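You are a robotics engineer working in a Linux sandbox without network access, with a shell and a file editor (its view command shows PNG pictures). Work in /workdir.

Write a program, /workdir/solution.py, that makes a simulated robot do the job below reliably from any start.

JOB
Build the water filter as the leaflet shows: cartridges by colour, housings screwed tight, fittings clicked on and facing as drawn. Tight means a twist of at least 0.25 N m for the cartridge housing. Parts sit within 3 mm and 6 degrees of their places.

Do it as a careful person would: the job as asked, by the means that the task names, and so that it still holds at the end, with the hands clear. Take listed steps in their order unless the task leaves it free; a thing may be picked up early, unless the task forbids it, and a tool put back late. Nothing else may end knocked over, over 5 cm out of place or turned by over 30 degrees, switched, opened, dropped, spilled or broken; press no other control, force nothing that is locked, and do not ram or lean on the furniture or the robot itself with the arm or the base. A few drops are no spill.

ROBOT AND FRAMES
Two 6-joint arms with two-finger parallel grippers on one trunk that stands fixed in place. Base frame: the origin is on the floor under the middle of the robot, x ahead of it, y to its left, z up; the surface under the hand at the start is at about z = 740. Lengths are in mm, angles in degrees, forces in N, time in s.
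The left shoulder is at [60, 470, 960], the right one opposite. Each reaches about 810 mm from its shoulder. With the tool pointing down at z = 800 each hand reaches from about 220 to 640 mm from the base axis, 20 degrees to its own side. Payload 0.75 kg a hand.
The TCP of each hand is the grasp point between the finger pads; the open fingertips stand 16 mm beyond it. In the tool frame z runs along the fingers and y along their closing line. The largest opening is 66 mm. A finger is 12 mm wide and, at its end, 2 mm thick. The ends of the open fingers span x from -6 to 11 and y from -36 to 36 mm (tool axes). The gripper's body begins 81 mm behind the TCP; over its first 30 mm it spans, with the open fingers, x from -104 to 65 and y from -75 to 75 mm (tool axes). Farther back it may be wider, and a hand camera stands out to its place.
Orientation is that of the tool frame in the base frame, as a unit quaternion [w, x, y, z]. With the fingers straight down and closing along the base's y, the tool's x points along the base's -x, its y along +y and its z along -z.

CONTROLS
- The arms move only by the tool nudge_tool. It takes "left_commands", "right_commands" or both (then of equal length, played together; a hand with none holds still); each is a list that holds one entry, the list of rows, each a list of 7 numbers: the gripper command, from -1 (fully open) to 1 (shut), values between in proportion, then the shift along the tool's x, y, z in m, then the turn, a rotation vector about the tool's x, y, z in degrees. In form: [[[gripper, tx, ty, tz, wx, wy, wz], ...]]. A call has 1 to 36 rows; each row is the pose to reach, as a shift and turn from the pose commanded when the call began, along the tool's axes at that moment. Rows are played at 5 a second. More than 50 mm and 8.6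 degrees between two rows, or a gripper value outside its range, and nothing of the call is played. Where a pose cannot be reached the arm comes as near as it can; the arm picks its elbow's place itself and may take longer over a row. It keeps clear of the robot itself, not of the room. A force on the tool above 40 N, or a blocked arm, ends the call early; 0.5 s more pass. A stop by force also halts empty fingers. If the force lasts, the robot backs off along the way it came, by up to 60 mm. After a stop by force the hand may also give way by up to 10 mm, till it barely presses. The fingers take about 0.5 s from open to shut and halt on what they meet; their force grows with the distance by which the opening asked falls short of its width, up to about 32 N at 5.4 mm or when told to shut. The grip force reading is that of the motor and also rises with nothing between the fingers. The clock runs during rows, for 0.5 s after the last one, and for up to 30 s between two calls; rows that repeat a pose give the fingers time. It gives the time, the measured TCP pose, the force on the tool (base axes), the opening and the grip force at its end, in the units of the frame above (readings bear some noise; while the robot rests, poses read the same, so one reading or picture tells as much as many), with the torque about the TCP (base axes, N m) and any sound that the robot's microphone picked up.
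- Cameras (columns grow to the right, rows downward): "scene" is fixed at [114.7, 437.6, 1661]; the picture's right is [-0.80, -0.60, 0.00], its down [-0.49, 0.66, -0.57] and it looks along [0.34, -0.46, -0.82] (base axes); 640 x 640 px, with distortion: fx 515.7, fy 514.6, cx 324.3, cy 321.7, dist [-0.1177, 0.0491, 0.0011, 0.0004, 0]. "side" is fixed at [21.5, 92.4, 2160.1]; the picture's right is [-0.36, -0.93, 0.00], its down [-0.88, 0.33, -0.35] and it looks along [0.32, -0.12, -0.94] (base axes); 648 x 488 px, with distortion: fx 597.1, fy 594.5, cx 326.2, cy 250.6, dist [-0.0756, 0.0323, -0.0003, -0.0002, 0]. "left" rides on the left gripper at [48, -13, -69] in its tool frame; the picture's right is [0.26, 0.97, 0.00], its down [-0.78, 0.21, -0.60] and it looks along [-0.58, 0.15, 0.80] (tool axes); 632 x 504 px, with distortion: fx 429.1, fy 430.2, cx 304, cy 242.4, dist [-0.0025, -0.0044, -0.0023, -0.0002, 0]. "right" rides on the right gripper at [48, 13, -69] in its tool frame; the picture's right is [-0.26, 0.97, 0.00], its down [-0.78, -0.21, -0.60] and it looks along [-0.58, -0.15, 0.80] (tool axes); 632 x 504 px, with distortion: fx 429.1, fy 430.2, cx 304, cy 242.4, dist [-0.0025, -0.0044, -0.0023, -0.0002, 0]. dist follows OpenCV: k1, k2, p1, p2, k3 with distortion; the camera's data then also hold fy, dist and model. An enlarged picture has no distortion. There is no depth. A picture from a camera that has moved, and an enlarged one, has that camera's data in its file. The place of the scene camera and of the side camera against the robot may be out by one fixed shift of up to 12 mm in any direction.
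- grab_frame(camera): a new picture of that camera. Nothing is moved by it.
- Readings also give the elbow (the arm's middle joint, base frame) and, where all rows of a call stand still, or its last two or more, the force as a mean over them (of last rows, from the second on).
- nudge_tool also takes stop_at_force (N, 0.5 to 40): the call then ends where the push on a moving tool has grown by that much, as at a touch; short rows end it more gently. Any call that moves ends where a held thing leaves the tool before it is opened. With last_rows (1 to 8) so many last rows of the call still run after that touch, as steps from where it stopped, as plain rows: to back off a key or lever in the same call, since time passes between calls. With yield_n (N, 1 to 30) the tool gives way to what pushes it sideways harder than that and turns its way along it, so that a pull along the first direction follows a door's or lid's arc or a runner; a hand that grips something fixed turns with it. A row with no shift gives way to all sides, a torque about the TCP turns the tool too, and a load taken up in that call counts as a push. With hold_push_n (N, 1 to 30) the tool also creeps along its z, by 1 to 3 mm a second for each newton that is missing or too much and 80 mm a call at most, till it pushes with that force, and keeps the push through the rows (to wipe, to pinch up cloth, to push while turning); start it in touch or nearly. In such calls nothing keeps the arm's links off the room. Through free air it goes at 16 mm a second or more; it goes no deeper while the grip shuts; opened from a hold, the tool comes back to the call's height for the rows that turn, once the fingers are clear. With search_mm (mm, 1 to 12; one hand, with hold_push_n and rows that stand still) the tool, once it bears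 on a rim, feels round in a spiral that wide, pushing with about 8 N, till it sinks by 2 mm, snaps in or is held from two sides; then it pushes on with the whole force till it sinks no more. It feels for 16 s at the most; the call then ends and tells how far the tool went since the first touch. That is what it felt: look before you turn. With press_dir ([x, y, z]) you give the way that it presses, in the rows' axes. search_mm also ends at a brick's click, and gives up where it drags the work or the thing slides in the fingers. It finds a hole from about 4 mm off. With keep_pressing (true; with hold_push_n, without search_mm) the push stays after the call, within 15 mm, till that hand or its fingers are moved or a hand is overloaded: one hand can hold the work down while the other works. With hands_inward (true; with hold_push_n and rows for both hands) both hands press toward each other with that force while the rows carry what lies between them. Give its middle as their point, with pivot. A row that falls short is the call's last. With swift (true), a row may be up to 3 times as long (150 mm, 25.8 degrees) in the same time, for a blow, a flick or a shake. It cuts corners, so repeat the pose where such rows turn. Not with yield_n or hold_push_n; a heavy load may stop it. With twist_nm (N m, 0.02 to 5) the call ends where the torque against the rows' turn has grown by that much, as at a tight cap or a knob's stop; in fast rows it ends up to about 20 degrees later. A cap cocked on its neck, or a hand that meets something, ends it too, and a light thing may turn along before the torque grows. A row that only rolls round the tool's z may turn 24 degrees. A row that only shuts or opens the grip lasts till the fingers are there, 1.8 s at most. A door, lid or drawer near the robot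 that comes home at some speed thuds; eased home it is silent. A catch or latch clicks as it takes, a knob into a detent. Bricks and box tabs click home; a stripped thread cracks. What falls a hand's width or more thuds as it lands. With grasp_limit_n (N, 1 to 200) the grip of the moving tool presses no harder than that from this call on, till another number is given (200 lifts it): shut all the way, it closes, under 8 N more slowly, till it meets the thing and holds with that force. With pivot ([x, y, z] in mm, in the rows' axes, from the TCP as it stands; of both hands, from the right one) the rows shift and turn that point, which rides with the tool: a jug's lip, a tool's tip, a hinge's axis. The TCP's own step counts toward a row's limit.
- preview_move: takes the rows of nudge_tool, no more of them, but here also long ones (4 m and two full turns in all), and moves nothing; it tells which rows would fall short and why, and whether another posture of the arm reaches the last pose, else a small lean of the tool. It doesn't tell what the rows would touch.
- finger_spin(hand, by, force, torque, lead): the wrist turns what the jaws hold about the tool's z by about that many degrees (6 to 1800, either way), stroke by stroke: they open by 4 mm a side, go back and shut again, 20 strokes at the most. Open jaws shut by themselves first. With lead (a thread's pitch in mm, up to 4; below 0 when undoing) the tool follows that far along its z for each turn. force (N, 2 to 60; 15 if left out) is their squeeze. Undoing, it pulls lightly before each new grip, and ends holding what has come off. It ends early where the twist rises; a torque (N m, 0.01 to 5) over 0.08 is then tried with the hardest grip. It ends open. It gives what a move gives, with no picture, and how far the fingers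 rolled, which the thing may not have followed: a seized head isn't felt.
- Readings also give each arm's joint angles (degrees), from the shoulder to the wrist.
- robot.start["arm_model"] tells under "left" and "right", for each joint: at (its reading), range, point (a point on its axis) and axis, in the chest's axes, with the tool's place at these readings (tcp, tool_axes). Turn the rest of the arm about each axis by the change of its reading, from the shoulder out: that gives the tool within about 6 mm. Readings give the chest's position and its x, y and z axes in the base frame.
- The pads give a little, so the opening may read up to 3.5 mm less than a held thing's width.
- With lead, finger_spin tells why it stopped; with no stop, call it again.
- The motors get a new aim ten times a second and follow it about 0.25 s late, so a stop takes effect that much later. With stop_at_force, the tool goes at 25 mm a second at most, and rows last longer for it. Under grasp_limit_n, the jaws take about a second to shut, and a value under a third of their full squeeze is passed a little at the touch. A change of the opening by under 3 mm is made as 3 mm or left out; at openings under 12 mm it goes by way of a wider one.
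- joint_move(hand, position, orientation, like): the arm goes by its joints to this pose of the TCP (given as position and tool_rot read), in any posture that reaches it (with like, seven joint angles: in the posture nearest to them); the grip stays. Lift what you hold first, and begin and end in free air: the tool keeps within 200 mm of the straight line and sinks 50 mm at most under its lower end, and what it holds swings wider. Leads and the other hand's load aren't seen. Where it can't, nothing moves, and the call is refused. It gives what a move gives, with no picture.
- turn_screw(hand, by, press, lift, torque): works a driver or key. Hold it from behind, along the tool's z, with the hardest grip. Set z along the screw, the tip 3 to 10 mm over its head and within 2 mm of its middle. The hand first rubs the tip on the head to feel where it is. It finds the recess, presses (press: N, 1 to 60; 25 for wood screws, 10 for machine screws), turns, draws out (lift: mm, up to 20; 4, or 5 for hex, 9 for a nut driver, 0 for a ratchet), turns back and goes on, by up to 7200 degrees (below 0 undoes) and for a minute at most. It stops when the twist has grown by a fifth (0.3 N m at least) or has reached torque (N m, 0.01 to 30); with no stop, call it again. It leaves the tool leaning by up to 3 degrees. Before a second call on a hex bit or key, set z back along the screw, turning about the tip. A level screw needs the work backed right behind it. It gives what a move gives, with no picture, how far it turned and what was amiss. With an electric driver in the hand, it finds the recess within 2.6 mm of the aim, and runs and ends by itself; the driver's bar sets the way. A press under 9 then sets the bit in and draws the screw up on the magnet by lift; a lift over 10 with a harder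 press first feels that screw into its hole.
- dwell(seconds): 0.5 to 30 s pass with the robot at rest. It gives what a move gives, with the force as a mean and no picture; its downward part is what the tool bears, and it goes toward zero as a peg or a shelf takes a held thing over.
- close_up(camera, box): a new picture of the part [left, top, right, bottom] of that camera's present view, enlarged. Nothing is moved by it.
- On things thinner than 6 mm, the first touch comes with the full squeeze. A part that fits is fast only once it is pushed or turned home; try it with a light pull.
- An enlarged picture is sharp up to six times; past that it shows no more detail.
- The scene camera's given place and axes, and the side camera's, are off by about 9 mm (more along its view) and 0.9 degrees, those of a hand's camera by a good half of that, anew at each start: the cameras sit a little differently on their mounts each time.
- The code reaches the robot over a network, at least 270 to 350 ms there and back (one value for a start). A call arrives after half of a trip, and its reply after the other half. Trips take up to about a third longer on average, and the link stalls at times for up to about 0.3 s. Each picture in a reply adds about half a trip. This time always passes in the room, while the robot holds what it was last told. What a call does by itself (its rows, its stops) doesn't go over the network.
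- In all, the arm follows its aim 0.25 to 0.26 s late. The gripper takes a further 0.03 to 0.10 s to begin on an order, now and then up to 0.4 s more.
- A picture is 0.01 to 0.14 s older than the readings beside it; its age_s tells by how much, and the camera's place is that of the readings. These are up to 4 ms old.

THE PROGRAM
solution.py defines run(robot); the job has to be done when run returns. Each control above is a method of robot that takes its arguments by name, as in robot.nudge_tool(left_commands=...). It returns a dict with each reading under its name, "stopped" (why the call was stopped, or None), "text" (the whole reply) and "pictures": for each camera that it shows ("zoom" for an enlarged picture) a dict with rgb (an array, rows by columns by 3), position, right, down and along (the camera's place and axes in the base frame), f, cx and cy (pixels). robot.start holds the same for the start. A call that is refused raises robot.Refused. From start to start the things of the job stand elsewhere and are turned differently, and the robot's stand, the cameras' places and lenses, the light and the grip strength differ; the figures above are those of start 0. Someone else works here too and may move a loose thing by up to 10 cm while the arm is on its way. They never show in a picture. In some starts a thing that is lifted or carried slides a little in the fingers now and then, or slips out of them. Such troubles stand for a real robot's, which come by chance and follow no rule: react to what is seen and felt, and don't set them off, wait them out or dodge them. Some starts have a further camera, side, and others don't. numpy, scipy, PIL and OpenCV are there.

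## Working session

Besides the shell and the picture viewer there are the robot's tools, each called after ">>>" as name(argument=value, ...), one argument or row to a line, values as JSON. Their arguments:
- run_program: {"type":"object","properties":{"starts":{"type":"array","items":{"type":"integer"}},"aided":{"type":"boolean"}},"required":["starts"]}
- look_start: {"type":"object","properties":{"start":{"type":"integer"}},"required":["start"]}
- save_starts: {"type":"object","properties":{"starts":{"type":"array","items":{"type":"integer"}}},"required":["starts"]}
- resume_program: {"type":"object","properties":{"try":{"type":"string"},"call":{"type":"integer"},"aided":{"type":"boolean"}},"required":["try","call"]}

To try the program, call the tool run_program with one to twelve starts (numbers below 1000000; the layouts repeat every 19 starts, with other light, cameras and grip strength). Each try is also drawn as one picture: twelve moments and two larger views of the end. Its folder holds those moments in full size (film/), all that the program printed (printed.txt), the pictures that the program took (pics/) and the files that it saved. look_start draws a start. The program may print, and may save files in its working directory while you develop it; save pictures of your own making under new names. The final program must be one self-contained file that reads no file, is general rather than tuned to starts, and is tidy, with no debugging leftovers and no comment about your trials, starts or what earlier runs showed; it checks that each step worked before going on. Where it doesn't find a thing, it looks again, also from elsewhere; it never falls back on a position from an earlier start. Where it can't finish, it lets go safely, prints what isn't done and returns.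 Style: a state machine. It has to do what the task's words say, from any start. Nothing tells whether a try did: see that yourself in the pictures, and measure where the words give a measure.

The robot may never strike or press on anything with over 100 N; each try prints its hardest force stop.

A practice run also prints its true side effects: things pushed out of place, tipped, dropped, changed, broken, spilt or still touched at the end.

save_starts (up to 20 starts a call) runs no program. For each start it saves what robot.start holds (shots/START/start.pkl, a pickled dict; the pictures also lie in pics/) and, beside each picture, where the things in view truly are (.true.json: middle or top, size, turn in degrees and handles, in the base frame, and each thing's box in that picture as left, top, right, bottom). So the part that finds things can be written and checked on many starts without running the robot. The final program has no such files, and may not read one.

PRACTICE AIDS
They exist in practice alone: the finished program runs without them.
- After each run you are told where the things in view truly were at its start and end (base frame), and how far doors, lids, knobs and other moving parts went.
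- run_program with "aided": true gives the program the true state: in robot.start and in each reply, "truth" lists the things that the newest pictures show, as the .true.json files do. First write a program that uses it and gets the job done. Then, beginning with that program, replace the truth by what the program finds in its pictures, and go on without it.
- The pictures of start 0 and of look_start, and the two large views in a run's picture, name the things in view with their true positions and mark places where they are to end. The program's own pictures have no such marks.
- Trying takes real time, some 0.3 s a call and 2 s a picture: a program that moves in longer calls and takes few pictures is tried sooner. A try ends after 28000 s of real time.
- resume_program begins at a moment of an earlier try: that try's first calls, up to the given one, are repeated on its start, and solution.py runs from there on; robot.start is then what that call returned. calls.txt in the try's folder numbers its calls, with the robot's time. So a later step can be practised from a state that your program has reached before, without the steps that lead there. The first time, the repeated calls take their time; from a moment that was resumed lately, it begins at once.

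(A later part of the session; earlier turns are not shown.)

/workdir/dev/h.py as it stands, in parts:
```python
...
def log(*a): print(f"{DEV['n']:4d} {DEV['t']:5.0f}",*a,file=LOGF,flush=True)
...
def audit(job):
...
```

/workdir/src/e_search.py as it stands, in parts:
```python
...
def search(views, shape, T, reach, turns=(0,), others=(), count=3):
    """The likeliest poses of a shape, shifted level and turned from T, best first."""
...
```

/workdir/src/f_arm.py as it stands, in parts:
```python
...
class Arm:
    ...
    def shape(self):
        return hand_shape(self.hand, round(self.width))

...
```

View /workdir/v/a.png

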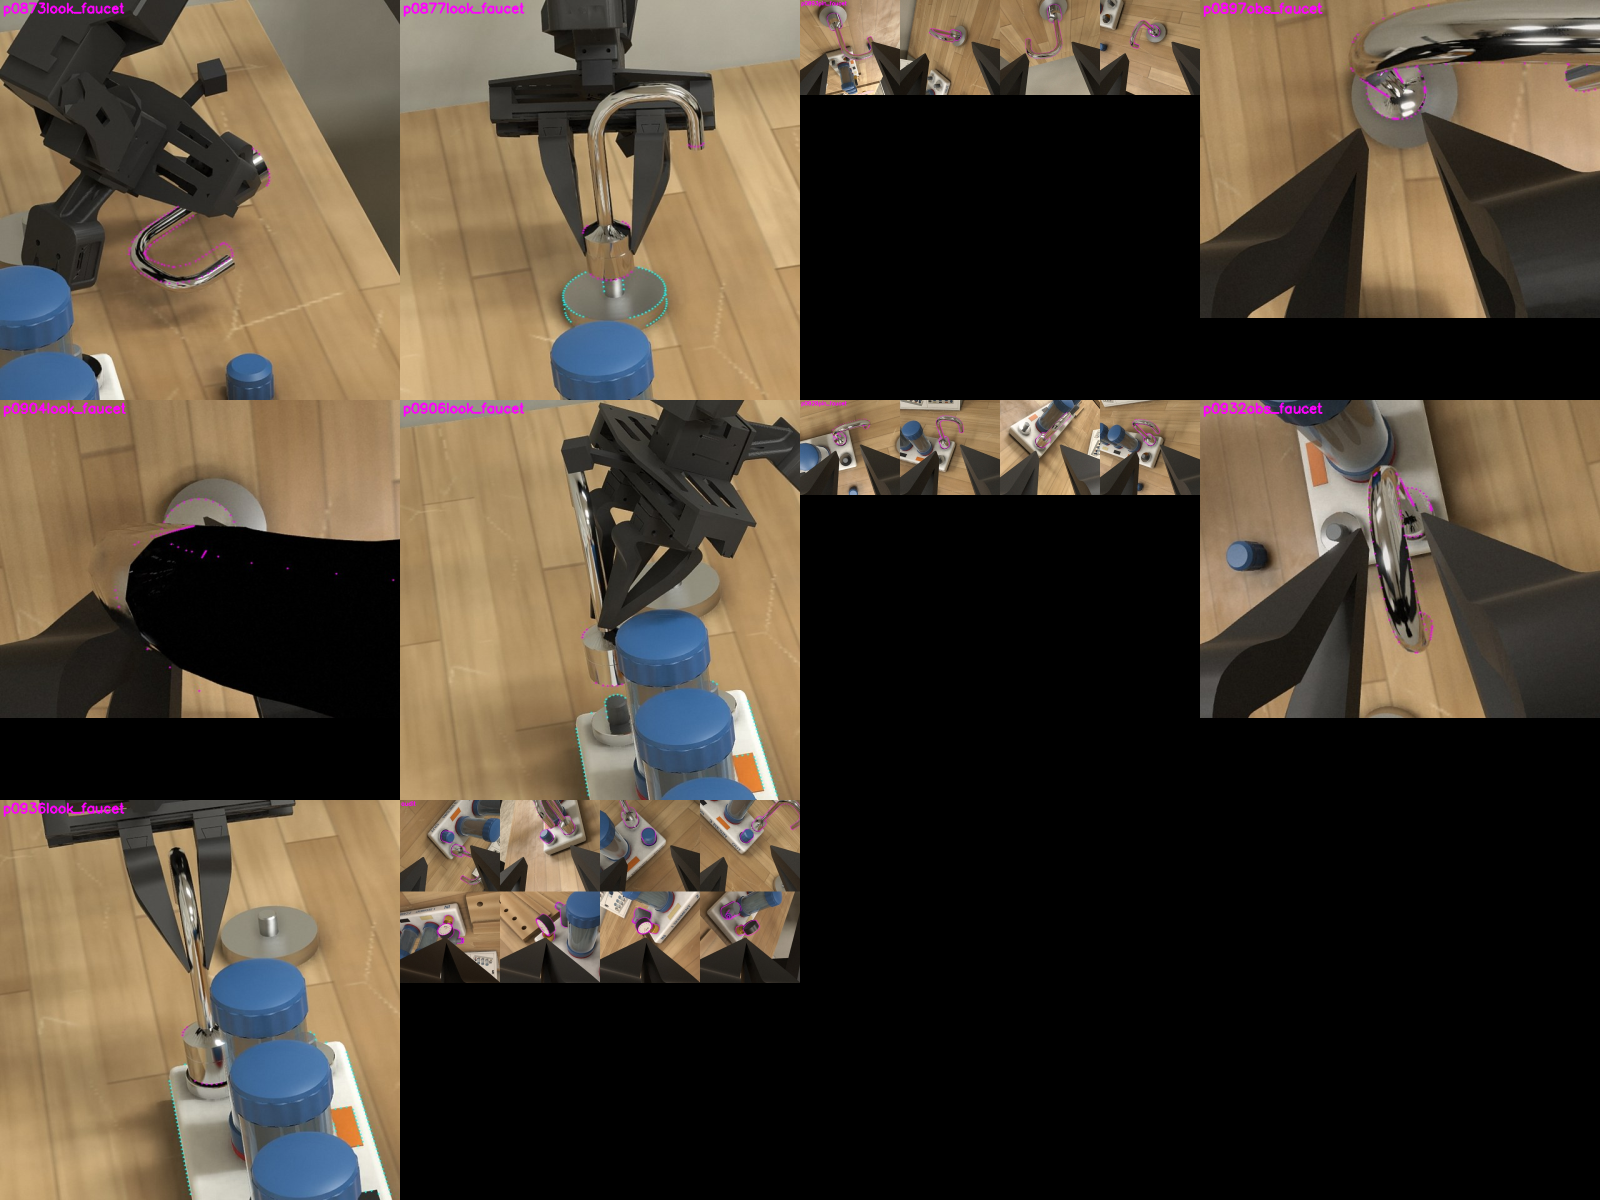

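```bash
cd /workdir && python3 -c "
import cv2,glob
a=cv2.imread('runs/050_start60/audit.jpg');print(a.shape)
f=cv2.imread('runs/050_start60/film.png');print(f.shape)
import numpy as np
top=a[:a.shape[0]//2]; top=cv2.resize(top,(1280,int(top.shape[0]*1280/top.shape[1])))
cv2.imwrite('v/a.png',np.vstack([top,f[600:]]))
"; ls runs/050_start60/film; grep -n "def audit" -A28 dev/h.py
```

```text
(680, 1480, 3)
(1000, 1280, 3)
00_0s.png
01_53s.png
02_109s.png
03_212s.png
04_340s.png
05_530s.png
06_850s.png
07_1055s.png
08_1299s.png
09_1601s.png
10_1981s.png
11_2323s.png
171:def audit(job):
172-    w,W=job.worker,job.world; ims=[]
173-    for kinds in (('faucet','cap'),('gauge','elbow')):
174-        ths=[t for t in W.things if t.kind in kinds and t.seat]
175-        if not ths: continue
176-        c=ths[0].centre; w.use(min(w.arms,key=lambda a:norm(SHOULDER[a.hand]-c))); views=w.look_round(c,4)
177-        B=_judge(views,'base',W.base.pose,W.others(W.base)).pose
178-        for t in ths:
179-            T=t.seat.pose(B); f=_facing(views,t.shape,T,W.others(t)) if t.kind!='cap' else _fit(views,t.shape,T,np.full(6,.05),W.others(t)); log(f'AUDIT {t.kind} q{f.quality:.2f} s{f.seen:.2f}',difference(T,f.pose))
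180-        for v in views:
181-            im=v.rgb.copy()
182-            for t in ths:
183-                for u in Outline(v,t.shape,t.seat.pose(B),W.others(t)).pixels: cv2.circle(im,(int(u[0]*16),int(u[1]*16)),11,(255,0,255),-1,cv2.LINE_AA,4)
184-            ims.append(im[:340,130:500])
185-    if ims: cv2.imwrite('audit.jpg',np.vstack([np.hstack(ims[k:k+4]) for k in range(0,len(ims)-3,4)])[...,::-1]); w.travel(PARK)
186-def run(robot):
187-    robot=Counted(robot); log(os.getcwd())
188-    if CFG.get('resume'):
189-        job=restore(robot,pickle.load(open(CFG['resume'],'rb'))); job.survey=job.choose
190-    else: job=Job(robot)
191-    DEV['worker']=job.worker
192-    for name in [n for n in 'survey search choose pick carry set_down mount tighten check recover finish press release locate push accept'.split() if hasattr(job,n)]:
193-        def wrapped(f=getattr(job,name),name=name):
194-            if name=='choose':
195-                if CFG.get('kinds'): job.seats=[s for s in job.seats if s.kind in CFG['kinds'] or s.thing]
196-                pickle.dump(snapshot(job),open(f"c{DEV['n']:04d}.pkl",'wb'))
197-                if sum(bool(s.thing) for s in job.seats)>=CFG.get('seats',99) or DEV.get('mis',0)>=CFG.get('mishaps',99): return None
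198-            t0=time.process_time()
199-            if name=='tighten': log('TIGHTEN')
```

View /workdir/v/a.png

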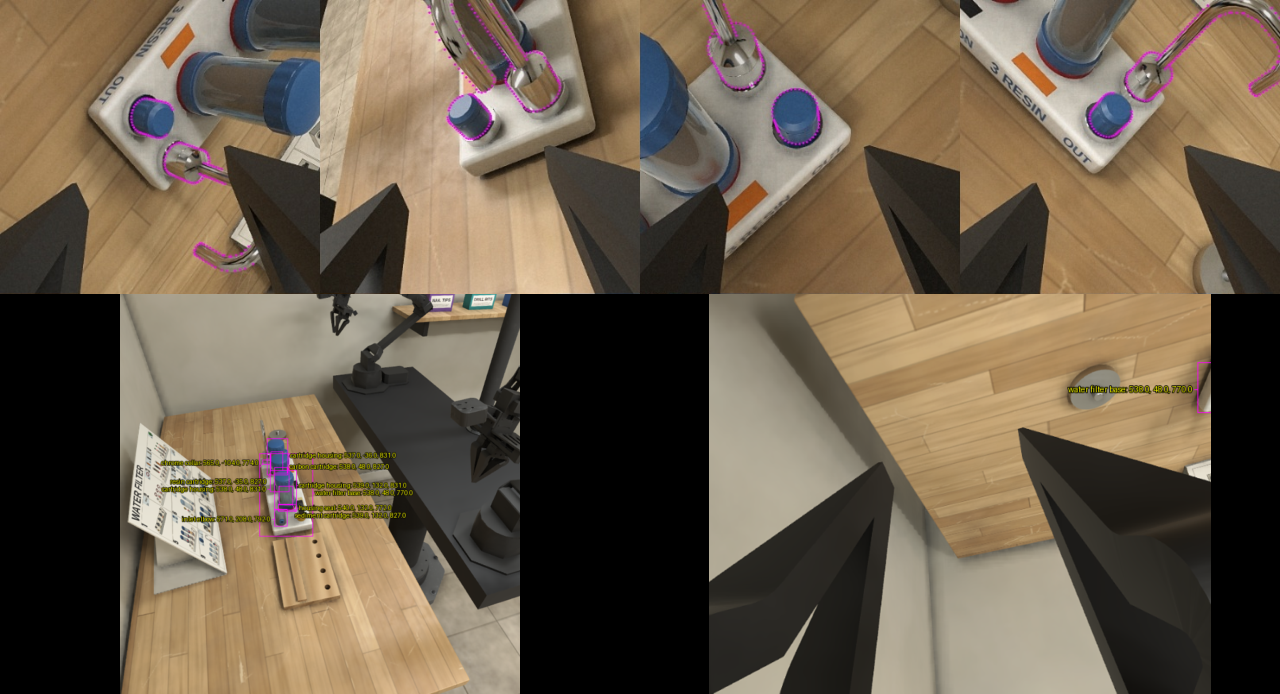

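```bash
cd /workdir && ls runs/050_start61/c07*.pkl runs/050_start61/c08*.pkl; cat dev/t17.py; cd dev; python3 t17.py 050_start61 0778 784 815 2>&1 | head -50
```

```text
runs/050_start61/c0707.pkl
runs/050_start61/c0760.pkl
runs/050_start61/c0778.pkl
runs/050_start61/c0793.pkl
runs/050_start61/c0807.pkl
runs/050_start61/c0820.pkl
from lk import *
run,c,a,b=sys.argv[1],*map(int,sys.argv[2:5])
arms,W,_=ckpt(run,c)
np.set_printoptions(precision=1)
for h,k,t,a0,aims,q0,q,ok,F,M in pickle.load(open(glob.glob(f'/workdir/runs/{run}*/fr.pkl')[0],'rb')):
    if a<=k<=b:
        T=arms[h].tool_at(q); print(k,h[0],len(aims),'tcp',T[:3,3],'q',q,'q-aim',q-aims[-1],'F',F)
784 r 6 tcp [ 541.  -692.8  757.5] q [-10.   50.4  83.5 -60.1  56.6 120.3] q-aim [ 0.1  0.5  0.3  0.6  0.1 -0.3] F [-4.9  1.8  2.6]
785 r 6 tcp [ 539.6 -692.6  780.8] q [-10.   47.1  84.6 -58.7  57.7 117.7] q-aim [ 0.1  2.9  0.1  0.1 -0.4  0.1] F [ 8.4 -1.5 -5.2]
787 r 46 tcp [ 543.5 -635.6 1031. ] q [ -5.5  12.6  91.4 -48.1  58.1 112.5] q-aim [ -49.   -27.9   -1.  -114.9    3.6   56.4] F [-4.3  1.6 -1.7]
788 r 1 tcp [ 543.6 -635.6 1031.2] q [ -5.5  12.6  91.4 -48.1  58.  112.5] q-aim [ 0.   1.3  0.3  0.3  0.1 -0. ] F [-0.6 -0.5 -1. ]
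789 r 14 tcp [ 474.  -252.3  994.8] q [ 19.7   6.6  99.6  22.9  52.9 129.2] q-aim [-0.3  2.4  0.2 -0.1 -0.1 -0.7] F [6.6 1.5 1.5]
792 r 48 tcp [396.  -62.7 941.4] q [  67.6   48.7   53.9  -53.9  100.8 -117.4] q-aim [-0.2  0.5  0.   0.7 -0.  -0.2] F [ -3.6 -10.9  -0.1]
794 r 22 tcp [ 558.8 -517.1  907.7] q [ 13.3  46.5  67.3 -56.5  96.8 -64.8] q-aim [ 0.2  0.4  0.7  0.4  0.3 -0.1] F [-9.7 -1.5  0.6]
796 r 11 tcp [ 455.  -620.   944.5] q [ -12.9   -2.6  129.8  -65.8   21.8 -105.7] q-aim [ 0.1  1.9 -0.3  0.8  0.3 -0.8] F [ 6.9 -1.2 -2.1]
799 r 44 tcp [ 387.  -686.4  906.8] q [-58.    9.7 135.3  93.7  54.8  13.1] q-aim [ 0.1  0.3 -0.1 -0.1  0.  -0.5] F [ 0.  -1.5  1.2]
801 r 13 tcp [ 472.4 -813.5  918. ] q [-59.2  52.7  54.7  61.   98.7  57.6] q-aim [ 0.3 -5.3 11.7  3.6 -6.4 -5.1] F [-2.8  4.5  0.5]
802 r 1 tcp [ 472.5 -812.4  917.6] q [-59.1  52.6  55.1  61.   98.6  57.5] q-aim [ 0.1  1.6  0.6 -0.3 -0.1 -0.1] F [-2.1  3.9 -0.1]
803 r 16 tcp [ 563.8 -367.9  909.2] q [ -8.5  43.8  71.2  58.4  89.8 106.5] q-aim [-0.1  2.6  0.7  0.1 -0.3 -0.7] F [ 9.8 -1.8 -2.2]
806 r 63 tcp [ 315.6 -120.5  911. ] q [  76.7   20.   115.3  -73.4   65.8 -128. ] q-aim [-0.3 -0.4  1.1  0.4 -0.5 -0.2] F [-1.1 -4.9  1.6]
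808 r 21 tcp [ 539.4 -521.2  911.4] q [  13.7   28.4   97.6  -65.1   70.2 -108.7] q-aim [ 0.1  0.2  0.5  0.4 -0.2 -0.4] F [-6.2 -1.4  0.4]
810 r 19 tcp [ 433.6 -747.2  930.4] q [ -43.8   17.2   94.    18.3   60.8 -110.9] q-aim [ 0.2  2.7  0.6 -0.4  0.3  0.1] F [ 0.1  0.1 -3.1]
812 r 30 tcp [ 479.  -807.9  914.8] q [-56.8  54.7  47.7  54.9 101.5  53.8] q-aim [ 2.6 -3.3  4.7 -2.7 -3.6 -8.9] F [ 1.4 -3.4  0.4]
813 r 1 tcp [ 479.2 -807.8  914.8] q [-56.8  54.7  47.7  54.8 101.5  53.8] q-aim [ 0.   1.7  0.2 -0.4 -0.   0. ] F [ 0.2  0.3 -0.6]
814 r 17 tcp [ 480.1 -807.5  914.2] q [-56.7  54.7  47.8  54.8 101.3  53.8] q-aim [-52.8  -0.4   4.7  -1.5  -9.3  -8.8] F [ 0.4  1.5 -0.7]
815 r 1 tcp [ 480.1 -807.5  914.2] q [-56.7  54.7  47.8  54.8 101.3  53.8] q-aim [ 0.   1.7  0.2 -0.3 -0.   0. ] F [-0.3  0.6 -0.2]
```

```bash
cd /workdir && cat src/h_world.py
```

```text
# ---------------------------------------------------------------- what is where

KIT = ["base", "leaflet", "rack", "seal", "housing", "plug", "cap", "gauge", "strainer", "resin", "carbon",
       "sediment", "elbow", "faucet", "stand", "collar"]
FIXTURES = {"base", "leaflet", "rack", "stand"}
FLOORS = {"seal": (0, 24), "faucet": (0, 7)}
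STANDING = np.array([0.01, 0.01, 2, 8, 8, 0.01])
PINNED = np.array([0.5, 0.5, 0.3, 0.15, 0.15, 0.01])
LYING = np.array([0.01, 0.01, 0.1, 0.03, 0.03, 0.01])


def judge(views, kind, T, others, reach=0.0, turns=(0,)):
    """Fits a resting thing in the views that show it best; its quality is the mean of their own fits."""
    shape = SHAPES[kind]
    stiffness = STANDING if abs(T[2, 2]) > 0.99 and kind != "faucet" else LYING
    centre = apply(T, shape.centre)
    views = [view for view in views if view.inside(view.pixels(centre), -shape.size * view.scale(centre) / 2)]
    outlines = [Outline(view, shape, T, others) for view in views]
    worth = [len(o) ** 2 / o.whole * np.sqrt(o.view.scale(centre)) for o in outlines]
    views = [views[i] for i in np.argsort(worth)[::-1][:4] if worth[i] > 0.3 * max(worth)]
    if views and reach:
        T = search(views, shape, T, reach, (0,) if kind in ROUND and abs(T[2, 2]) > 0.99 else turns, others, 1)[0][1]
    fit = fit_pose(views, shape, T, stiffness, others, reach=6, rounds=5)
    if fit.quality > 0.15:
        fit = fit_pose(views, shape, fit.pose, stiffness, others, anchor=T, rounds=4)
        fits = [fit_pose([view], shape, fit.pose, np.full(6, 0.3), others, reach=3, rounds=3) for view in views]
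        fit.seen = sum(own.seen for own in fits)
        fit.quality = sum(own.quality * own.seen for own in fits) / (fit.seen + 0.1)
    return fit


def tipped(views, kind, T, others, tilt, floor):
    """The best fit of a thing that is tipped from a pose, because one side of it rests on something."""
    shape = SHAPES[kind]
    poses = [moved(T, np.r_[0, 0, 0, axis * tilt], apply(T, shape.centre)) for axis in round_z(*range(0, 360, 60))]
    return best(judge(views, kind, shape.lowered(P, floor), others, tilt / 2) for P in poses)


def rocked(views, kind, fit, others):
    """A poor fit of a lying thing tried again with the thing tipped a little."""
    if fit.pose[2, 2] > 0.9 or not 0.35 < fit.quality < 0.75:
        return fit
    other = tipped(views, kind, fit.pose, others, 9, TABLE)
    return other if other.quality > fit.quality + 0.03 else fit


def colouring(views, shape, T, others):
    """How well a shape at a pose has its colours."""
    marks = np.concatenate([view.shows(shape, T, others) for view in views])
    return marks.sum() / (len(marks) + 1)


def facing(views, shape, place, others):
    """The fit of a thing that stands on a pin, where it may have turned any way and may lean a little."""
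    poses = place @ pose(R=about(2, np.arange(0, 360, 5))) @ np.array([np.eye(4), LEANING])[:, None]
    scores = np.array([[search(views, shape, T, 2.5, (0,), others, 1)[0][0] for T in row] for row in poses])
    peaks = scores * (scores >= np.roll(scores, 1, 1)) * (scores >= np.roll(scores, -1, 1))
    fits = []
    for T in poses.reshape(-1, 4, 4)[np.argsort(-peaks, None)[:6]]:
        T = fit_pose(views, shape, T, PINNED, others, reach=6, pivot=Z * 7).pose
        own = [fit_pose([view], shape, T, PINNED, others, reach=3, rounds=5, pivot=Z * 7) for view in views]
        sure = np.array([fit.quality ** 2 / (np.linalg.inv(fit.information + np.diag(PINNED))[5, 5] + 0.3) for fit in own])
        turn = sure @ [difference(T, fit.pose)[5] for fit in own] / (sure.sum() + 1e-6)
        seen = sum(fit.seen for fit in own)
        fits.append(Fit(turned(T, turn), sum(fit.quality * fit.seen for fit in own) / (seen + 0.1), seen))
    return max(fits, key=lambda fit: fit.quality + 0.3 * colouring(views, shape, fit.pose, others))


class Thing:
    """A thing of the kit; it has no pose while it is lost or held, and a seat once it is mounted."""

    def __init__(self, kind):
        self.kind, self.shape = kind, SHAPES[kind]
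        self.pose = self.seat = None
        self.travel = 0.0

    @property
    def centre(self):
        return apply(self.pose, self.shape.centre)


class World:
    """The things on the table, as far as they are known."""

    def __init__(self):
        self.things = [Thing(kind) for kind in KIT for _ in range(COUNTS.get(kind, 1))]
        self.base = self.things[0]
        self.inland = None

    @property
    def surveyed(self):
        return self.inland is not None

    def of(self, kind):
        return [thing for thing in self.things if thing.kind == kind]

    def known(self, *but):
        return [thing for thing in self.things if thing.pose is not None and thing not in but]

    def loose(self, *but):
        return [thing for thing in self.known(*but) if not thing.seat and thing.kind not in FIXTURES]

    def missing(self):
        return {thing for thing in self.things if thing.pose is None}

    def others(self, *but):
        return [(thing.shape, thing.pose) for thing in self.known(*but)]

    def move_base(self, T):
        self.base.pose = levelled(T, TABLE)
        for thing in self.known():
            if thing.seat:
                thing.pose = thing.seat.pose(self.base.pose)

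    def overlaps(self, shape, T):
        points = apply(T, shape.marks[::3, :3])
        return any((other.distance(apply(inverse(P), points)) < -1).mean() > 0.12 for other, P in self.others()
                   if norm(apply(P, other.centre) - apply(T, shape.centre)) < other.size + shape.size)

    def covers(self, thing):
        """The loose things that lie on a thing."""
        points = apply(thing.pose, thing.shape.cloud)
        return [other for other in self.loose(thing) if other.centre[2] > thing.centre[2] - 6
                and other.shape.hides(apply(inverse(other.pose), points),
                                      apply(inverse(other.pose), thing.centre + Z * 1e5), 0).any()]

    def locate_base(self, views):
        """Follows the base if it has been pushed."""
        fit = judge(views, "base", self.base.pose, self.others(self.base), 12, range(-4, 5, 2))
        if fit.seen > 0.3:
            base = fit.pose if fit.quality > 0.5 else spot_base(views)
            if base is not None and norm(difference(self.base.pose, base) * [1, 1, 0, 0, 0, 3]) > 1.5:
                self.move_base(base)

    def locate_stand(self, views):
        """Follows the faucet's stand likewise; if it is not near its place, it is lost."""
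        stand = self.of("stand")[0]
        if stand.pose is not None:
            fit = judge(views, "stand", stand.pose, self.others(stand), 15)
            if fit.seen > 0.7:
                stand.pose = levelled(fit.pose, TABLE) if fit.quality > 0.4 else None

    def review(self, views):
        """Brings all things up to date; one that is not in its place is lost."""
        self.locate_base(views)
        self.locate_stand(views)
        for thing in self.loose():
            fit = judge(views, thing.kind, thing.pose, self.others(thing))
            if fit.seen > 0.7:
                thing.pose = fit.pose if fit.quality > 0.45 else None

    def find(self, views, anywhere=False, least=0.48):
        """Looks over the table for things that have no pose; with anywhere, also on the base and the rack."""
        overhead = Overhead(views)
        if not self.surveyed:
            self.inland = overhead.table(self.base.pose[:3, 3])
        explained = set(self.of("rack") + [self.base] * anywhere)
        for kind in KIT * 2:
            wanted = [thing for thing in self.of(kind) if thing.pose is None]
            if wanted:
                for thing in set(self.known()) - explained:
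                    overhead.explain(thing.shape, thing.pose)
                    explained.add(thing)
                for fit in self.sightings(overhead, kind, len(wanted), anywhere):
                    if wanted and fit.quality > least and not self.overlaps(SHAPES[kind], fit.pose):
                        thing = wanted.pop()
                        thing.pose = rocked(views, kind, fit, self.others()).pose
                        if kind == "faucet" and thing.pose[2, 2] > 0.9:
                            thing.travel = STAND_PIN

    def sightings(self, overhead, kind, count, anywhere):
        """Fits of a kind of thing at its likeliest places, best first."""
        free = PLACES[..., 0] > self.base.pose[0, 3] + 100 if kind == "leaflet" else self.inland > 20
        floors = [(TABLE + height, free) for height in FLOORS.get(kind, (0,))]
        for host, height in ((self.base, DECK), (self.of("rack")[0], 16)):
            if anywhere and kind not in FIXTURES and host.pose is not None:
                level = np.dstack([PLACES, np.full(free.shape, TABLE + 8)])
                floors.append((TABLE + height, host.shape.distance(apply(inverse(host.pose), level)) < 0))
        rests = [1, 2] if kind == "faucet" else range(len(RESTS[kind]))
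        reach, more = 18 if kind in ("faucet", "stand") else 5, 9 if kind == "faucet" else 5
        guesses = [guess for rest in rests for floor, where in floors
                   for guess in overhead.candidates(kind, rest, more + count, where, floor)]
        guesses = [(score, T) for score, T in guesses if score > 0.15 and not self.overlaps(SHAPES[kind], T)]
        guesses.sort(key=lambda guess: -guess[0])
        stand = self.of("stand")[0].pose
        if kind == "faucet" and stand is not None:
            guesses[1:1] = [(0.5, stand @ ON_STAND @ pose(R=about(2, turn)) @ LEANING) for turn in range(0, 360, 20)]
        fits = [(score, judge(overhead.views, kind, T, self.others(), reach, range(-15, 16, 5)))
                for score, T in guesses[:5 * more] if score > 0.4 * guesses[0][0]]
        if anywhere and kind not in FIXTURES and all(fit.quality < 0.7 for _, fit in fits):
            raised = [(*guess, floor) for rest in rests for floor, where in floors
                      for guess in overhead.candidates(kind, rest, 2, where, floor + 10)]
            leaning = [(score, tipped(overhead.views, kind, T, self.others(), 22, floor))
                       for score, T, floor in sorted(raised, key=lambda guess: -guess[0])[:4] if score > 0.15]
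            fits += [(score, fit) for score, fit in leaning if fit.quality > 0.62 and fit.seen > 1]
        fits.sort(key=lambda pair: -pair[1].quality - 0.3 * pair[0] - 0.08 * (pair[1].pose[2, 2] > 0.99))
        return [fit for _, fit in fits]


class Terrain:
    """Height maps of the things and the robot's deck, widened by four margins; beside the table may be walls."""

    def __init__(self, world, *but, more=()):
        height = np.full(np.multiply(PLACES.shape[:2], 2), 0 if world.surveyed else 130, np.float32)
        for shape, T in [*world.others(*but), *more]:
            points = apply(T, shape.cloud)
            rows, columns = cells(np.array([points.min(0) - 2, points.max(0) + 4]), 2)
            patch = height[slice(*rows), slice(*columns)]
            if patch.size:
                places = (np.moveaxis(np.indices(patch.shape), 0, -1) + [rows[0], columns[0]]) * CELL / 2 + CORNER
                places = np.c_[places.reshape(-1, 2), np.full(patch.size, TABLE)]
                into = inverse(T)
                top = shape.crossing(apply(into, places), apply(into, places.mean(0) + Z * 1e5), 0) * 1e5
                np.maximum(patch, top.reshape(patch.shape), out=patch, casting="unsafe")
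        along = world.inland[60:120].any(0) if world.surveyed else abs(PLACES[0, :, 1]) < 640
        beside = cv2.dilate(np.uint8(along)[None], np.ones((1, 19)))[0] == 0
        height[np.repeat(PLACES[:, 0, 0] < 188, 2)] = 110
        height[:, np.repeat(beside, 2)] = 900
        self.maps = TABLE + np.array([cv2.dilate(height, cv2.getStructuringElement(cv2.MORPH_ELLIPSE, (size, size)))
                                      for size in (3, 5, 11, 21)])
        self.room = cv2.distanceTransform(np.uint8(height == 0), cv2.DIST_L2, 5) * CELL / 2

    def gap(self, points, margin):
        """How far points are above the map of a margin."""
        return points[..., 2] - self.maps[(margin, *cells(points, 2))]
```

```bash
cd /workdir && cat src/f_arm.py
```

```text
# ---------------------------------------------------------------- the arms

ERROR_SPREAD = np.array([2.0] * 6 + [4.0] * 3 + [0.5] * 3 + [4.0] * 3 + [0.3] * 3)
JOINT_STIFFNESS = np.array([43, 265, 227, 78, 37, 10.4])
RUN_UP = np.array([0.2, 0.6, 0.7, 0.4, 0.5, 0.4])
TOUCH = 10.0


class Mishap(Exception):
    """Something did not go as planned."""


def slack(hand, q):
    """Middle and half width of the band in which each joint rests beside its aim."""
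    T, elbow, wrist, axes = chain(hand, q)
    reach = (np.array([elbow, wrist, T[:3, 3]]) - SHOULDER[hand])[:, :2] @ unit((wrist - SHOULDER[hand])[:2])
    shoulder = max(reach @ [1.1e-3, 1.55e-3, 1.0e-3], 0.4)
    forearm = (reach - reach[0]) @ [0, 1.55e-3, 1.0e-3]
    roll, pitch = axes[3:5] @ np.cross(Z, T[:3, 2])
    middle = np.array([0, 0.15 + 0.93 * shoulder, 0.36 * forearm, 0.44 * roll, 0.06 + 0.24 * pitch, 0])
    return middle, np.array([0.15, 0.3 + 0.61 * shoulder, 0.45, 0.12, 0.2, 0.13])


def stride(hand, a, b, pace):
    """How many rows a move of the joints takes, at so many mm to the row."""
    T = forward(hand, np.linspace(a, b, 9))
    steps = difference(T[:-1], T[1:]) * 8
    return max(norm(steps[:, :3]).max() / pace, norm(steps[:, 3:]).max() / 7.5, abs(b - a).max() / 9)


class Arm:
    """One arm: its readings, the errors of these readings, and moves that allow for its friction."""

    def __init__(self, rig, hand):
        self.rig, self.hand = rig, hand
        self.errors = np.zeros(18)
        self.grip = -1.0
        self.read(rig.robot.start)
        self.aim, self.doubt = self.q, 1.0
        view = View(rig.robot.start["pictures"][hand])
        self.mount, self.wood = inverse(forward(hand, self.q)) @ view.pose, view.wood

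    def read(self, reply):
        """Takes the joint angles, sharpened by the finer reading of the pose."""
        w, x, y, z = reply[self.hand + "_tool_rot"]
        T = pose(reply[self.hand + "_position"], Rotation.from_quat([x, y, z, w]).as_matrix())
        q = np.delete(np.array(reply[self.hand + "_joint angles"], float), 2)
        weight = np.array([20, 20, 20, 12, 12, 12.0])
        J = jacobian(self.hand, q) * weight[:, None]
        miss = difference(forward(self.hand, q), T) * weight
        self.q = q + np.linalg.solve(J.T @ J + 900 * np.eye(6), J.T @ miss)
        self.width = reply[self.hand + "_grip_width"]
        self.force = np.array(reply[self.hand + "_contact_force"])
        self.torque = np.array(reply[self.hand + "_ft_torque"])

    def stand(self, errors):
        return moved(np.eye(4), errors[12:], SHOULDER[self.hand])

    def tool_at(self, q, errors=None):
        errors = self.errors if errors is None else errors
        return self.stand(errors) @ forward(self.hand, q + errors[:6])

    def lens(self, errors=None):
        """The pose of the hand's camera in the tool frame."""
        return moved(self.mount, (self.errors if errors is None else errors)[6:12], self.mount[:3, 3])

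    def camera_at(self, q):
        return self.tool_at(q) @ self.lens()

    def joints(self, T):
        """The joint readings at which the tool truly has these poses."""
        return joints_for(self.hand, inverse(self.stand(self.errors)) @ T) - self.errors[:6]

    def nearest(self, T, q):
        """The joint readings for a tool pose; beyond the arm's range, those near q that bring the fingertips there."""
        exact = self.joints(T)
        if ((exact > JOINT_LIMITS[:, 0]) & (exact < JOINT_LIMITS[:, 1])).all():
            return exact
        return least_squares(lambda q: difference(self.tool_at(q), T, TIP) * [1, 1, 1, 0.4, 0.4, 0.4],
                             np.clip(q, *JOINT_RANGE.T), bounds=JOINT_LIMITS.T, max_nfev=30).x

    @property
    def tool(self):
        return self.tool_at(self.q)

    @property
    def shape(self):
        return hand_shape(self.hand, round(self.width))

    @property
    def screens(self):
        """The hand and the links, as things that may hide others."""
        joints = [SHOULDER[self.hand], *chain(self.hand, self.q)[1:3]]
        links = [Cylinder(pose(a, align(Z, unit(b - a))), 40, -20, norm(b - a) + 20) for a, b in zip(joints, joints[1:])]
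        return [(self.shape, self.tool), (Shape(solids=links).finish(), np.eye(4))]

    def look(self):
        """A picture from the hand's camera."""
        view = View(self.rig.call("grab_frame", camera=self.hand)["pictures"][self.hand], self.wood)
        view.arm, view.q, view.pose = self, self.q, self.camera_at(self.q)
        view.screens = [(fingers_shape(round(self.width)), self.tool)]
        return view

    def send(self, aims, **options):
        """Plays joint aims as rows; a stop on the way is a mishap."""
        for first in range(0, len(aims), 36):
            part = np.array(aims[first:first + 36])
            steps = inverse(forward(self.hand, self.aim)) @ forward(self.hand, part)
            rows = np.c_[np.full(len(part), self.grip), steps[:, :3, 3] / 1000, rot_vector(steps)]
            reply = self.rig.call("nudge_tool", **{self.hand + "_commands": [rows.tolist()]}, **options)
            self.aim = part[-1]
            if reply["stopped"] or "out of reach" in reply["text"]:
                self.aim, self.doubt = self.q - slack(self.hand, self.q)[0], 8.0
                raise Mishap(reply["stopped"] or "the arm fell short")

    def follow(self, path, pace=35.0, push=None, free=True, **options):
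        """Goes through joint readings, each aim set past the friction; push is a force on top of that."""
        if not (joint_margin(np.array(path)) > -4).all():
            raise Mishap("a pose is out of reach")
        middle, half = slack(self.hand, self.q)
        side = np.clip((self.aim + middle - self.q) / half, -1, 1)
        aims, last = [self.aim], self.q

        def head_for(q):
            middle, half = slack(self.hand, q)
            aim = q - middle + half * side
            if push is not None:
                aim += push @ jacobian(self.hand, q)[:3] / 1000 / np.radians(np.radians(JOINT_STIFFNESS))
            count = max(stride(self.hand, aims[-1], aim, 42 if push is None else 14), stride(self.hand, last, q, pace))
            aims.extend(np.linspace(aims[-1], aim, int(count) + 2)[1:])

        for index, q in enumerate(path):
            moving = abs(q - last) > 0.05
            side = np.where(moving, np.sign(q - last), side)
            if index == 0:
                head_for(last)
            head_for(q)
            last = q
        self.doubt += 0.08 + min(abs(last - self.q).max() / 40, 1)
        self.send(aims[1:] + aims[-1:], **options)
        if free and push is None:
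            middle, half = slack(self.hand, self.q)
            found = (self.aim + middle - self.q) / half
            self.doubt /= 1 + self.doubt
            self.aim = self.aim + self.doubt * half * (np.where(moving, side, np.clip(found, -1, 1)) - found)

    def line(self, T, step=8.0):
        """Joint readings along the straight way to a tool pose."""
        start, path = self.tool, [self.q]
        way = difference(start, T)
        for share in np.linspace(0, 1, int(max(norm(way[:3]) / step, norm(way[3:]) / 5)) + 2)[1:]:
            path.append(self.nearest(moved(start, way * share, start[:3, 3]), path[-1]))
        return path[1:]

    def glide(self, T, step=8.0, **options):
        self.follow(self.line(T, step), **options)

    def settle(self, T, point=TIP, within=(0.9, 1.5), way=-Z, tries=4):
        """Brings a point of the tool within (level, height) of a pose. Each try takes the same run-up,
        so that every joint ends on a known side of its friction."""
        goal = self.nearest(T, self.q)
        run_up = self.nearest(shifted(T, -5 * way), goal) - goal
        run_up = np.where(run_up < 0, -1, 1) * np.maximum(abs(run_up), RUN_UP)
        for count in range(tries + 4):
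            miss = difference(self.tool, T, point)
            if norm(miss[:2]) < within[0] and abs(miss[2]) < within[1] and norm(miss[3:]) < 0.9:
                return
            if count >= tries and norm(miss[:3]) < 3.5:
                return
            self.follow([*self.line(self.tool_at(goal + run_up)), goal])
            if count and self.force[2] > TOUCH:
                break
        if norm(difference(self.tool, T, point)[:3]) > 6:
            raise Mishap("the hand is held up")

    def relax(self):
        """Takes the aim back to where friction alone holds the joints."""
        middle, half = slack(self.hand, self.q)
        aim = self.q - middle + np.clip(self.aim + middle - self.q, -half, half) / 2
        self.send(np.linspace(self.aim, aim, int(stride(self.hand, self.aim, aim, 42)) + 2)[1:])

    def seek(self):
        """Lets the robot feel round for a hole under the load. Only a stop tells where that leaves the aim,
        so a seek in vain is followed by a light touch."""
        down = -forward(self.hand, self.aim)[2, :3]
        with suppress(Mishap):
            self.send([self.aim] * 6, hold_push_n=6, search_mm=4, press_dir=down.tolist())
            self.send([joints_for(self.hand, shifted(forward(self.hand, self.aim), -Z * depth)) for depth in (3, 6, 9)],
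                      stop_at_force=0.5)
            self.aim, self.doubt = self.q, 8.0

    def jaws(self, width, limit=200.0, rows=3):
        self.grip = float(np.clip(1 - 2 * width / OPEN, -1, 1))
        self.send([self.aim] * rows, grasp_limit_n=limit)


class Rig:
    """The robot, with both arms kept up to date by every reply."""

    def __init__(self, robot):
        self.robot, self.clicked = robot, False
        self.arms = {hand: Arm(self, hand) for hand in HANDS}
        self.scene = View(robot.start["pictures"]["scene"])

    def call(self, control, **arguments):
        try:
            reply = getattr(self.robot, control)(**arguments)
        except self.robot.Refused as refusal:
            raise Mishap(f"a call was refused: {refusal}") from refusal
        self.clicked |= bool(re.search("heard.*(snap|click)", reply["text"]))
        for arm in self.arms.values():
            if arm.hand + "_position" in reply:
                arm.read(reply)
        return reply

    def overlook(self, point, radius):
        """An enlarged picture from the scene camera of what lies round a point."""
        scene = self.scene
        half = scene.size * np.clip(radius * scene.scale(point) / scene.size.min(), 1 / 12, 0.45)
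        middle = np.clip(scene.pixels(point), half, scene.size - half)
        box = np.r_[middle - half, middle + half].round().astype(int).tolist()
        view = View(self.call("close_up", camera="scene", box=box)["pictures"]["zoom"], scene.wood)
        view.pose, view.far = scene.pose, True
        view.screens = [screen for arm in self.arms.values() for screen in arm.screens]
        return view
```

```bash
cd /workdir && for r in runs/04[0-9]_* runs/050_*; do [ -f $r/log.txt ] || continue; python3 - $r <<'E'
import sys,re
r=sys.argv[1]; out=[]; last=None; n=0
for l in open(r+'/log.txt'):
    l=re.sub(' +',' ',l.strip())
    if 'TRANSFER' in l: last=l; n+=1
    m=re.search(r'load (\w+) q\S+ s\S+ \[([^\]]*)\] w (\S+)',l)
    if m:
        v=[float(x) for x in m.group(2).split()]
        if sum(x*x for x in v[:3])**.5>6.5: out.append(f"  slide {l.split()[0]} {m.group(1)} {v} w{m.group(3)}")
    if '!!' in l and 'held thing left' in l:
        out.append('  DROP '+l.split()[0]+' '+re.search(r'row \d+',l).group(0)+' '+(re.search('heard.*',l).group(0) if 'heard' in l else '')+' | '+' '.join(last.split()[:1]+last.split()[3:])[:120])
if out: print(r,n); print('\n'.join(out[:8]))
E
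done; cat src/e_search.py | sed -n 1,40p; grep -n "^CELL\|^CORNER\|^PLACES" src/*.py
```

```text
runs/041_start33 8
  slide 210 faucet [6.7, 4.1, 0.0, -0.0, 0.6, -2.0] w9.9
  slide 224 faucet [4.1, 0.5, 15.0, 8.3, -5.4, -1.6] w9.9
  slide 238 faucet [-2.5, 6.7, -0.6, 1.1, 1.7, 0.1] w9.9
  slide 295 faucet [-2.8, 2.6, -9.5, 0.3, 14.0, 0.8] w9.9
  slide 310 faucet [6.7, 0.6, 1.3, 1.3, 4.6, 0.7] w30.9
  slide 350 faucet [4.3, -3.3, 5.2, -1.5, -0.7, -0.0] w9.9
  slide 353 faucet [0.1, -11.0, 6.3, -11.9, -0.6, 0.7] w9.9
  slide 383 faucet [-4.2, 5.2, 2.6, 0.4, 2.5, 0.1] w9.9
runs/041_start34 4
  slide 165 faucet [4.0, 9.9, 1.4, 10.9, -4.3, 1.0] w9.9
  slide 188 faucet [15.8, 8.2, 4.7, 6.9, -12.9, -0.1] w9.9
  slide 195 faucet [-4.1, -4.4, 4.9, -0.9, 0.0, -0.3] w9.9
  slide 198 faucet [-5.8, -0.2, -3.8, -0.5, 2.9, -0.9] w9.9
  slide 278 faucet [2.3, 10.6, 6.0, 14.3, -4.8, 1.5] w9.9
  slide 286 faucet [-5.1, 6.2, 6.1, 10.8, 11.3, -1.7] w9.9
runs/041_start37 8
  slide 109 faucet [1.3, 0.2, 6.4, 1.2, -1.9, -1.6] w9.9
  slide 174 faucet [0.4, 0.1, 16.5, -14.2, -8.3, 0.6] w9.9
runs/042_start33 27
  slide 720 elbow [-4.0, -5.6, 1.2, -12.0, 8.5, 0.5] w29.9
runs/043_start24 33
  DROP 688 row 7  | 679 housing right from [ 655. -540. 767.] tilt 90 at 96 lean 35 w 55.0 -> SEAT [ 578. -252. 778.] tilt 0 lean 55 cost 1.
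  slide 878 gauge [0.4, -11.8, 1.5, -15.1, -0.5, -0.0] w14.9
  slide 966 gauge [0.5, -12.0, 0.9, -15.5, -0.8, 0.2] w14.9
runs/044_start19 28
  slide 975 faucet [3.9, 1.0, -5.4, -4.3, 3.5, -0.2] w9.6
runs/044_start21 23
  slide 861 faucet [0.7, 6.8, 1.3, 4.2, -2.1, 4.3] w9.9
runs/044_start39 24
  slide 252 resin [5.0, 13.8, -1.0, 9.5, -3.8, 0.2] w34.0
runs/046_start42 4
  DROP 175 row 5  | 163 seal right from [ 487. -113. 782.] tilt 24 at 4 lean 50 w 6 -> SEAT [ 492. -111. 789.] tilt 0 lean 30 cost 4.8
runs/046_start45 28
  slide 109 seal [0.6, -0.0, -6.7, -1.5, -0.8, 2.1] w5.0
runs/049_start49 16
  slide 212 resin [1.6, 2.2, -15.6, 0.3, -0.2, -0.0] w34.2
runs/049_start50 19
  DROP 582 row 6  | 572 housing right from [ 726. -566. 767.] tilt 91 at 62 lean 34 w 50.5 -> table [ 347. -720. 768.] tilt 90 lean 35 cost 
runs/049_start51 27
  DROP 956 row 6  | 943 faucet right from [ 472. -421. 752.] tilt 95 at 40 lean 45 w 10.8 -> STAND [ 419. -328. 750.] tilt 0 lean 50 cost 10
runs/049_start66 29
  slide 632 housing [-5.9, -4.5, -0.3, -0.3, 0.5, -0.8] w49.1
runs/050_start59 25
  slide 896 faucet [-1.7, 1.4, -7.8, -0.4, 1.3, 0.1] w9.9
runs/050_start61 23
  slide 786 gauge [-1.7, 1.0, -13.6, 0.4, 0.3, -2.0] w40.1
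  DROP 787 row 15 heard: crash, thud, thud, thud, thud | 778 gauge right from [ 540. -709. 748.] tilt 96 at 44 lean 46 w 42.0 -> table [308. 4. 740.] tilt 0 lean 50 cost 7.5
  slide 925 faucet [-4.2, 0.8, -7.8, -1.0, -1.5, 0.3] w9.9


class Evidence:
    """Maps of a shrunk view of where it has edges of each direction."""

    def __init__(self, view, zoom):
        self.view, self.zoom = view, zoom
        image = cv2.resize(view.rgb.astype(np.float32), None, fx=self.zoom, fy=self.zoom, interpolation=cv2.INTER_AREA)
        image = cv2.GaussianBlur(image, (0, 0), 0.6)
        self.height, self.width = image.shape[:2]
        gx, gy = (cv2.Sobel(image, cv2.CV_32F, *order) / 4 for order in ((1, 0), (0, 1)))
        xx, xy, yy = dot(gx, gx), dot(gx, gy), dot(gy, gy)
        strength = np.minimum(np.sqrt(xx + yy) * 160 / (image.mean(2) + 40) / 30, 1)
        direction = np.arctan2(2 * xy, xx - yy)
        disc = cv2.getStructuringElement(cv2.MORPH_ELLIPSE, (5, 5))
        maps = [strength * np.maximum(np.cos(direction - k * np.pi / 6), 0) ** 3 for k in range(12)]
        self.edges = np.stack([cv2.dilate(np.uint8(m * 255), disc) for m in maps])

    def scores(self, shape, T, shifts, others=()):
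        """How well the shape fits at pose T after each of the level shifts."""
        outline = Outline(self.view, shape, T, others)
        if len(outline) < 12:
            return np.zeros(len(shifts))
        pick = np.unique(np.linspace(0, len(outline) - 1, 90).astype(int))
        pixels, normals = outline.pixels[pick], outline.normals[pick]
        rates = np.stack([self.view.pixels(outline.points[pick] + e) - pixels for e in (X, Y)])
        at = ((pixels + np.tensordot(shifts, rates, 1) + 0.5) * self.zoom).astype(int)
        column, row = np.clip(at[..., 0], 0, self.width - 1), np.clip(at[..., 1], 0, self.height - 1)
        direction = np.round(heading(normals) / 15).astype(int) % 12
        return self.edges[direction, row, column].mean(1) / 255 * np.sqrt(len(outline) / outline.whole)


evidence = lru_cache(24)(Evidence)


def grid(reach, spacing):
    steps = np.arange(-round(reach / spacing), round(reach / spacing) + 1) * spacing
    return np.stack(np.meshgrid(steps, steps), -1).reshape(-1, 2).astype(float)


src/e_search.py:61:CELL = 4.0
src/e_search.py:62:CORNER = np.array([160.0, -840.0])
src/e_search.py:63:PLACES = np.moveaxis(np.indices((190, 420)), 0, -1) * CELL + CORNER
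```

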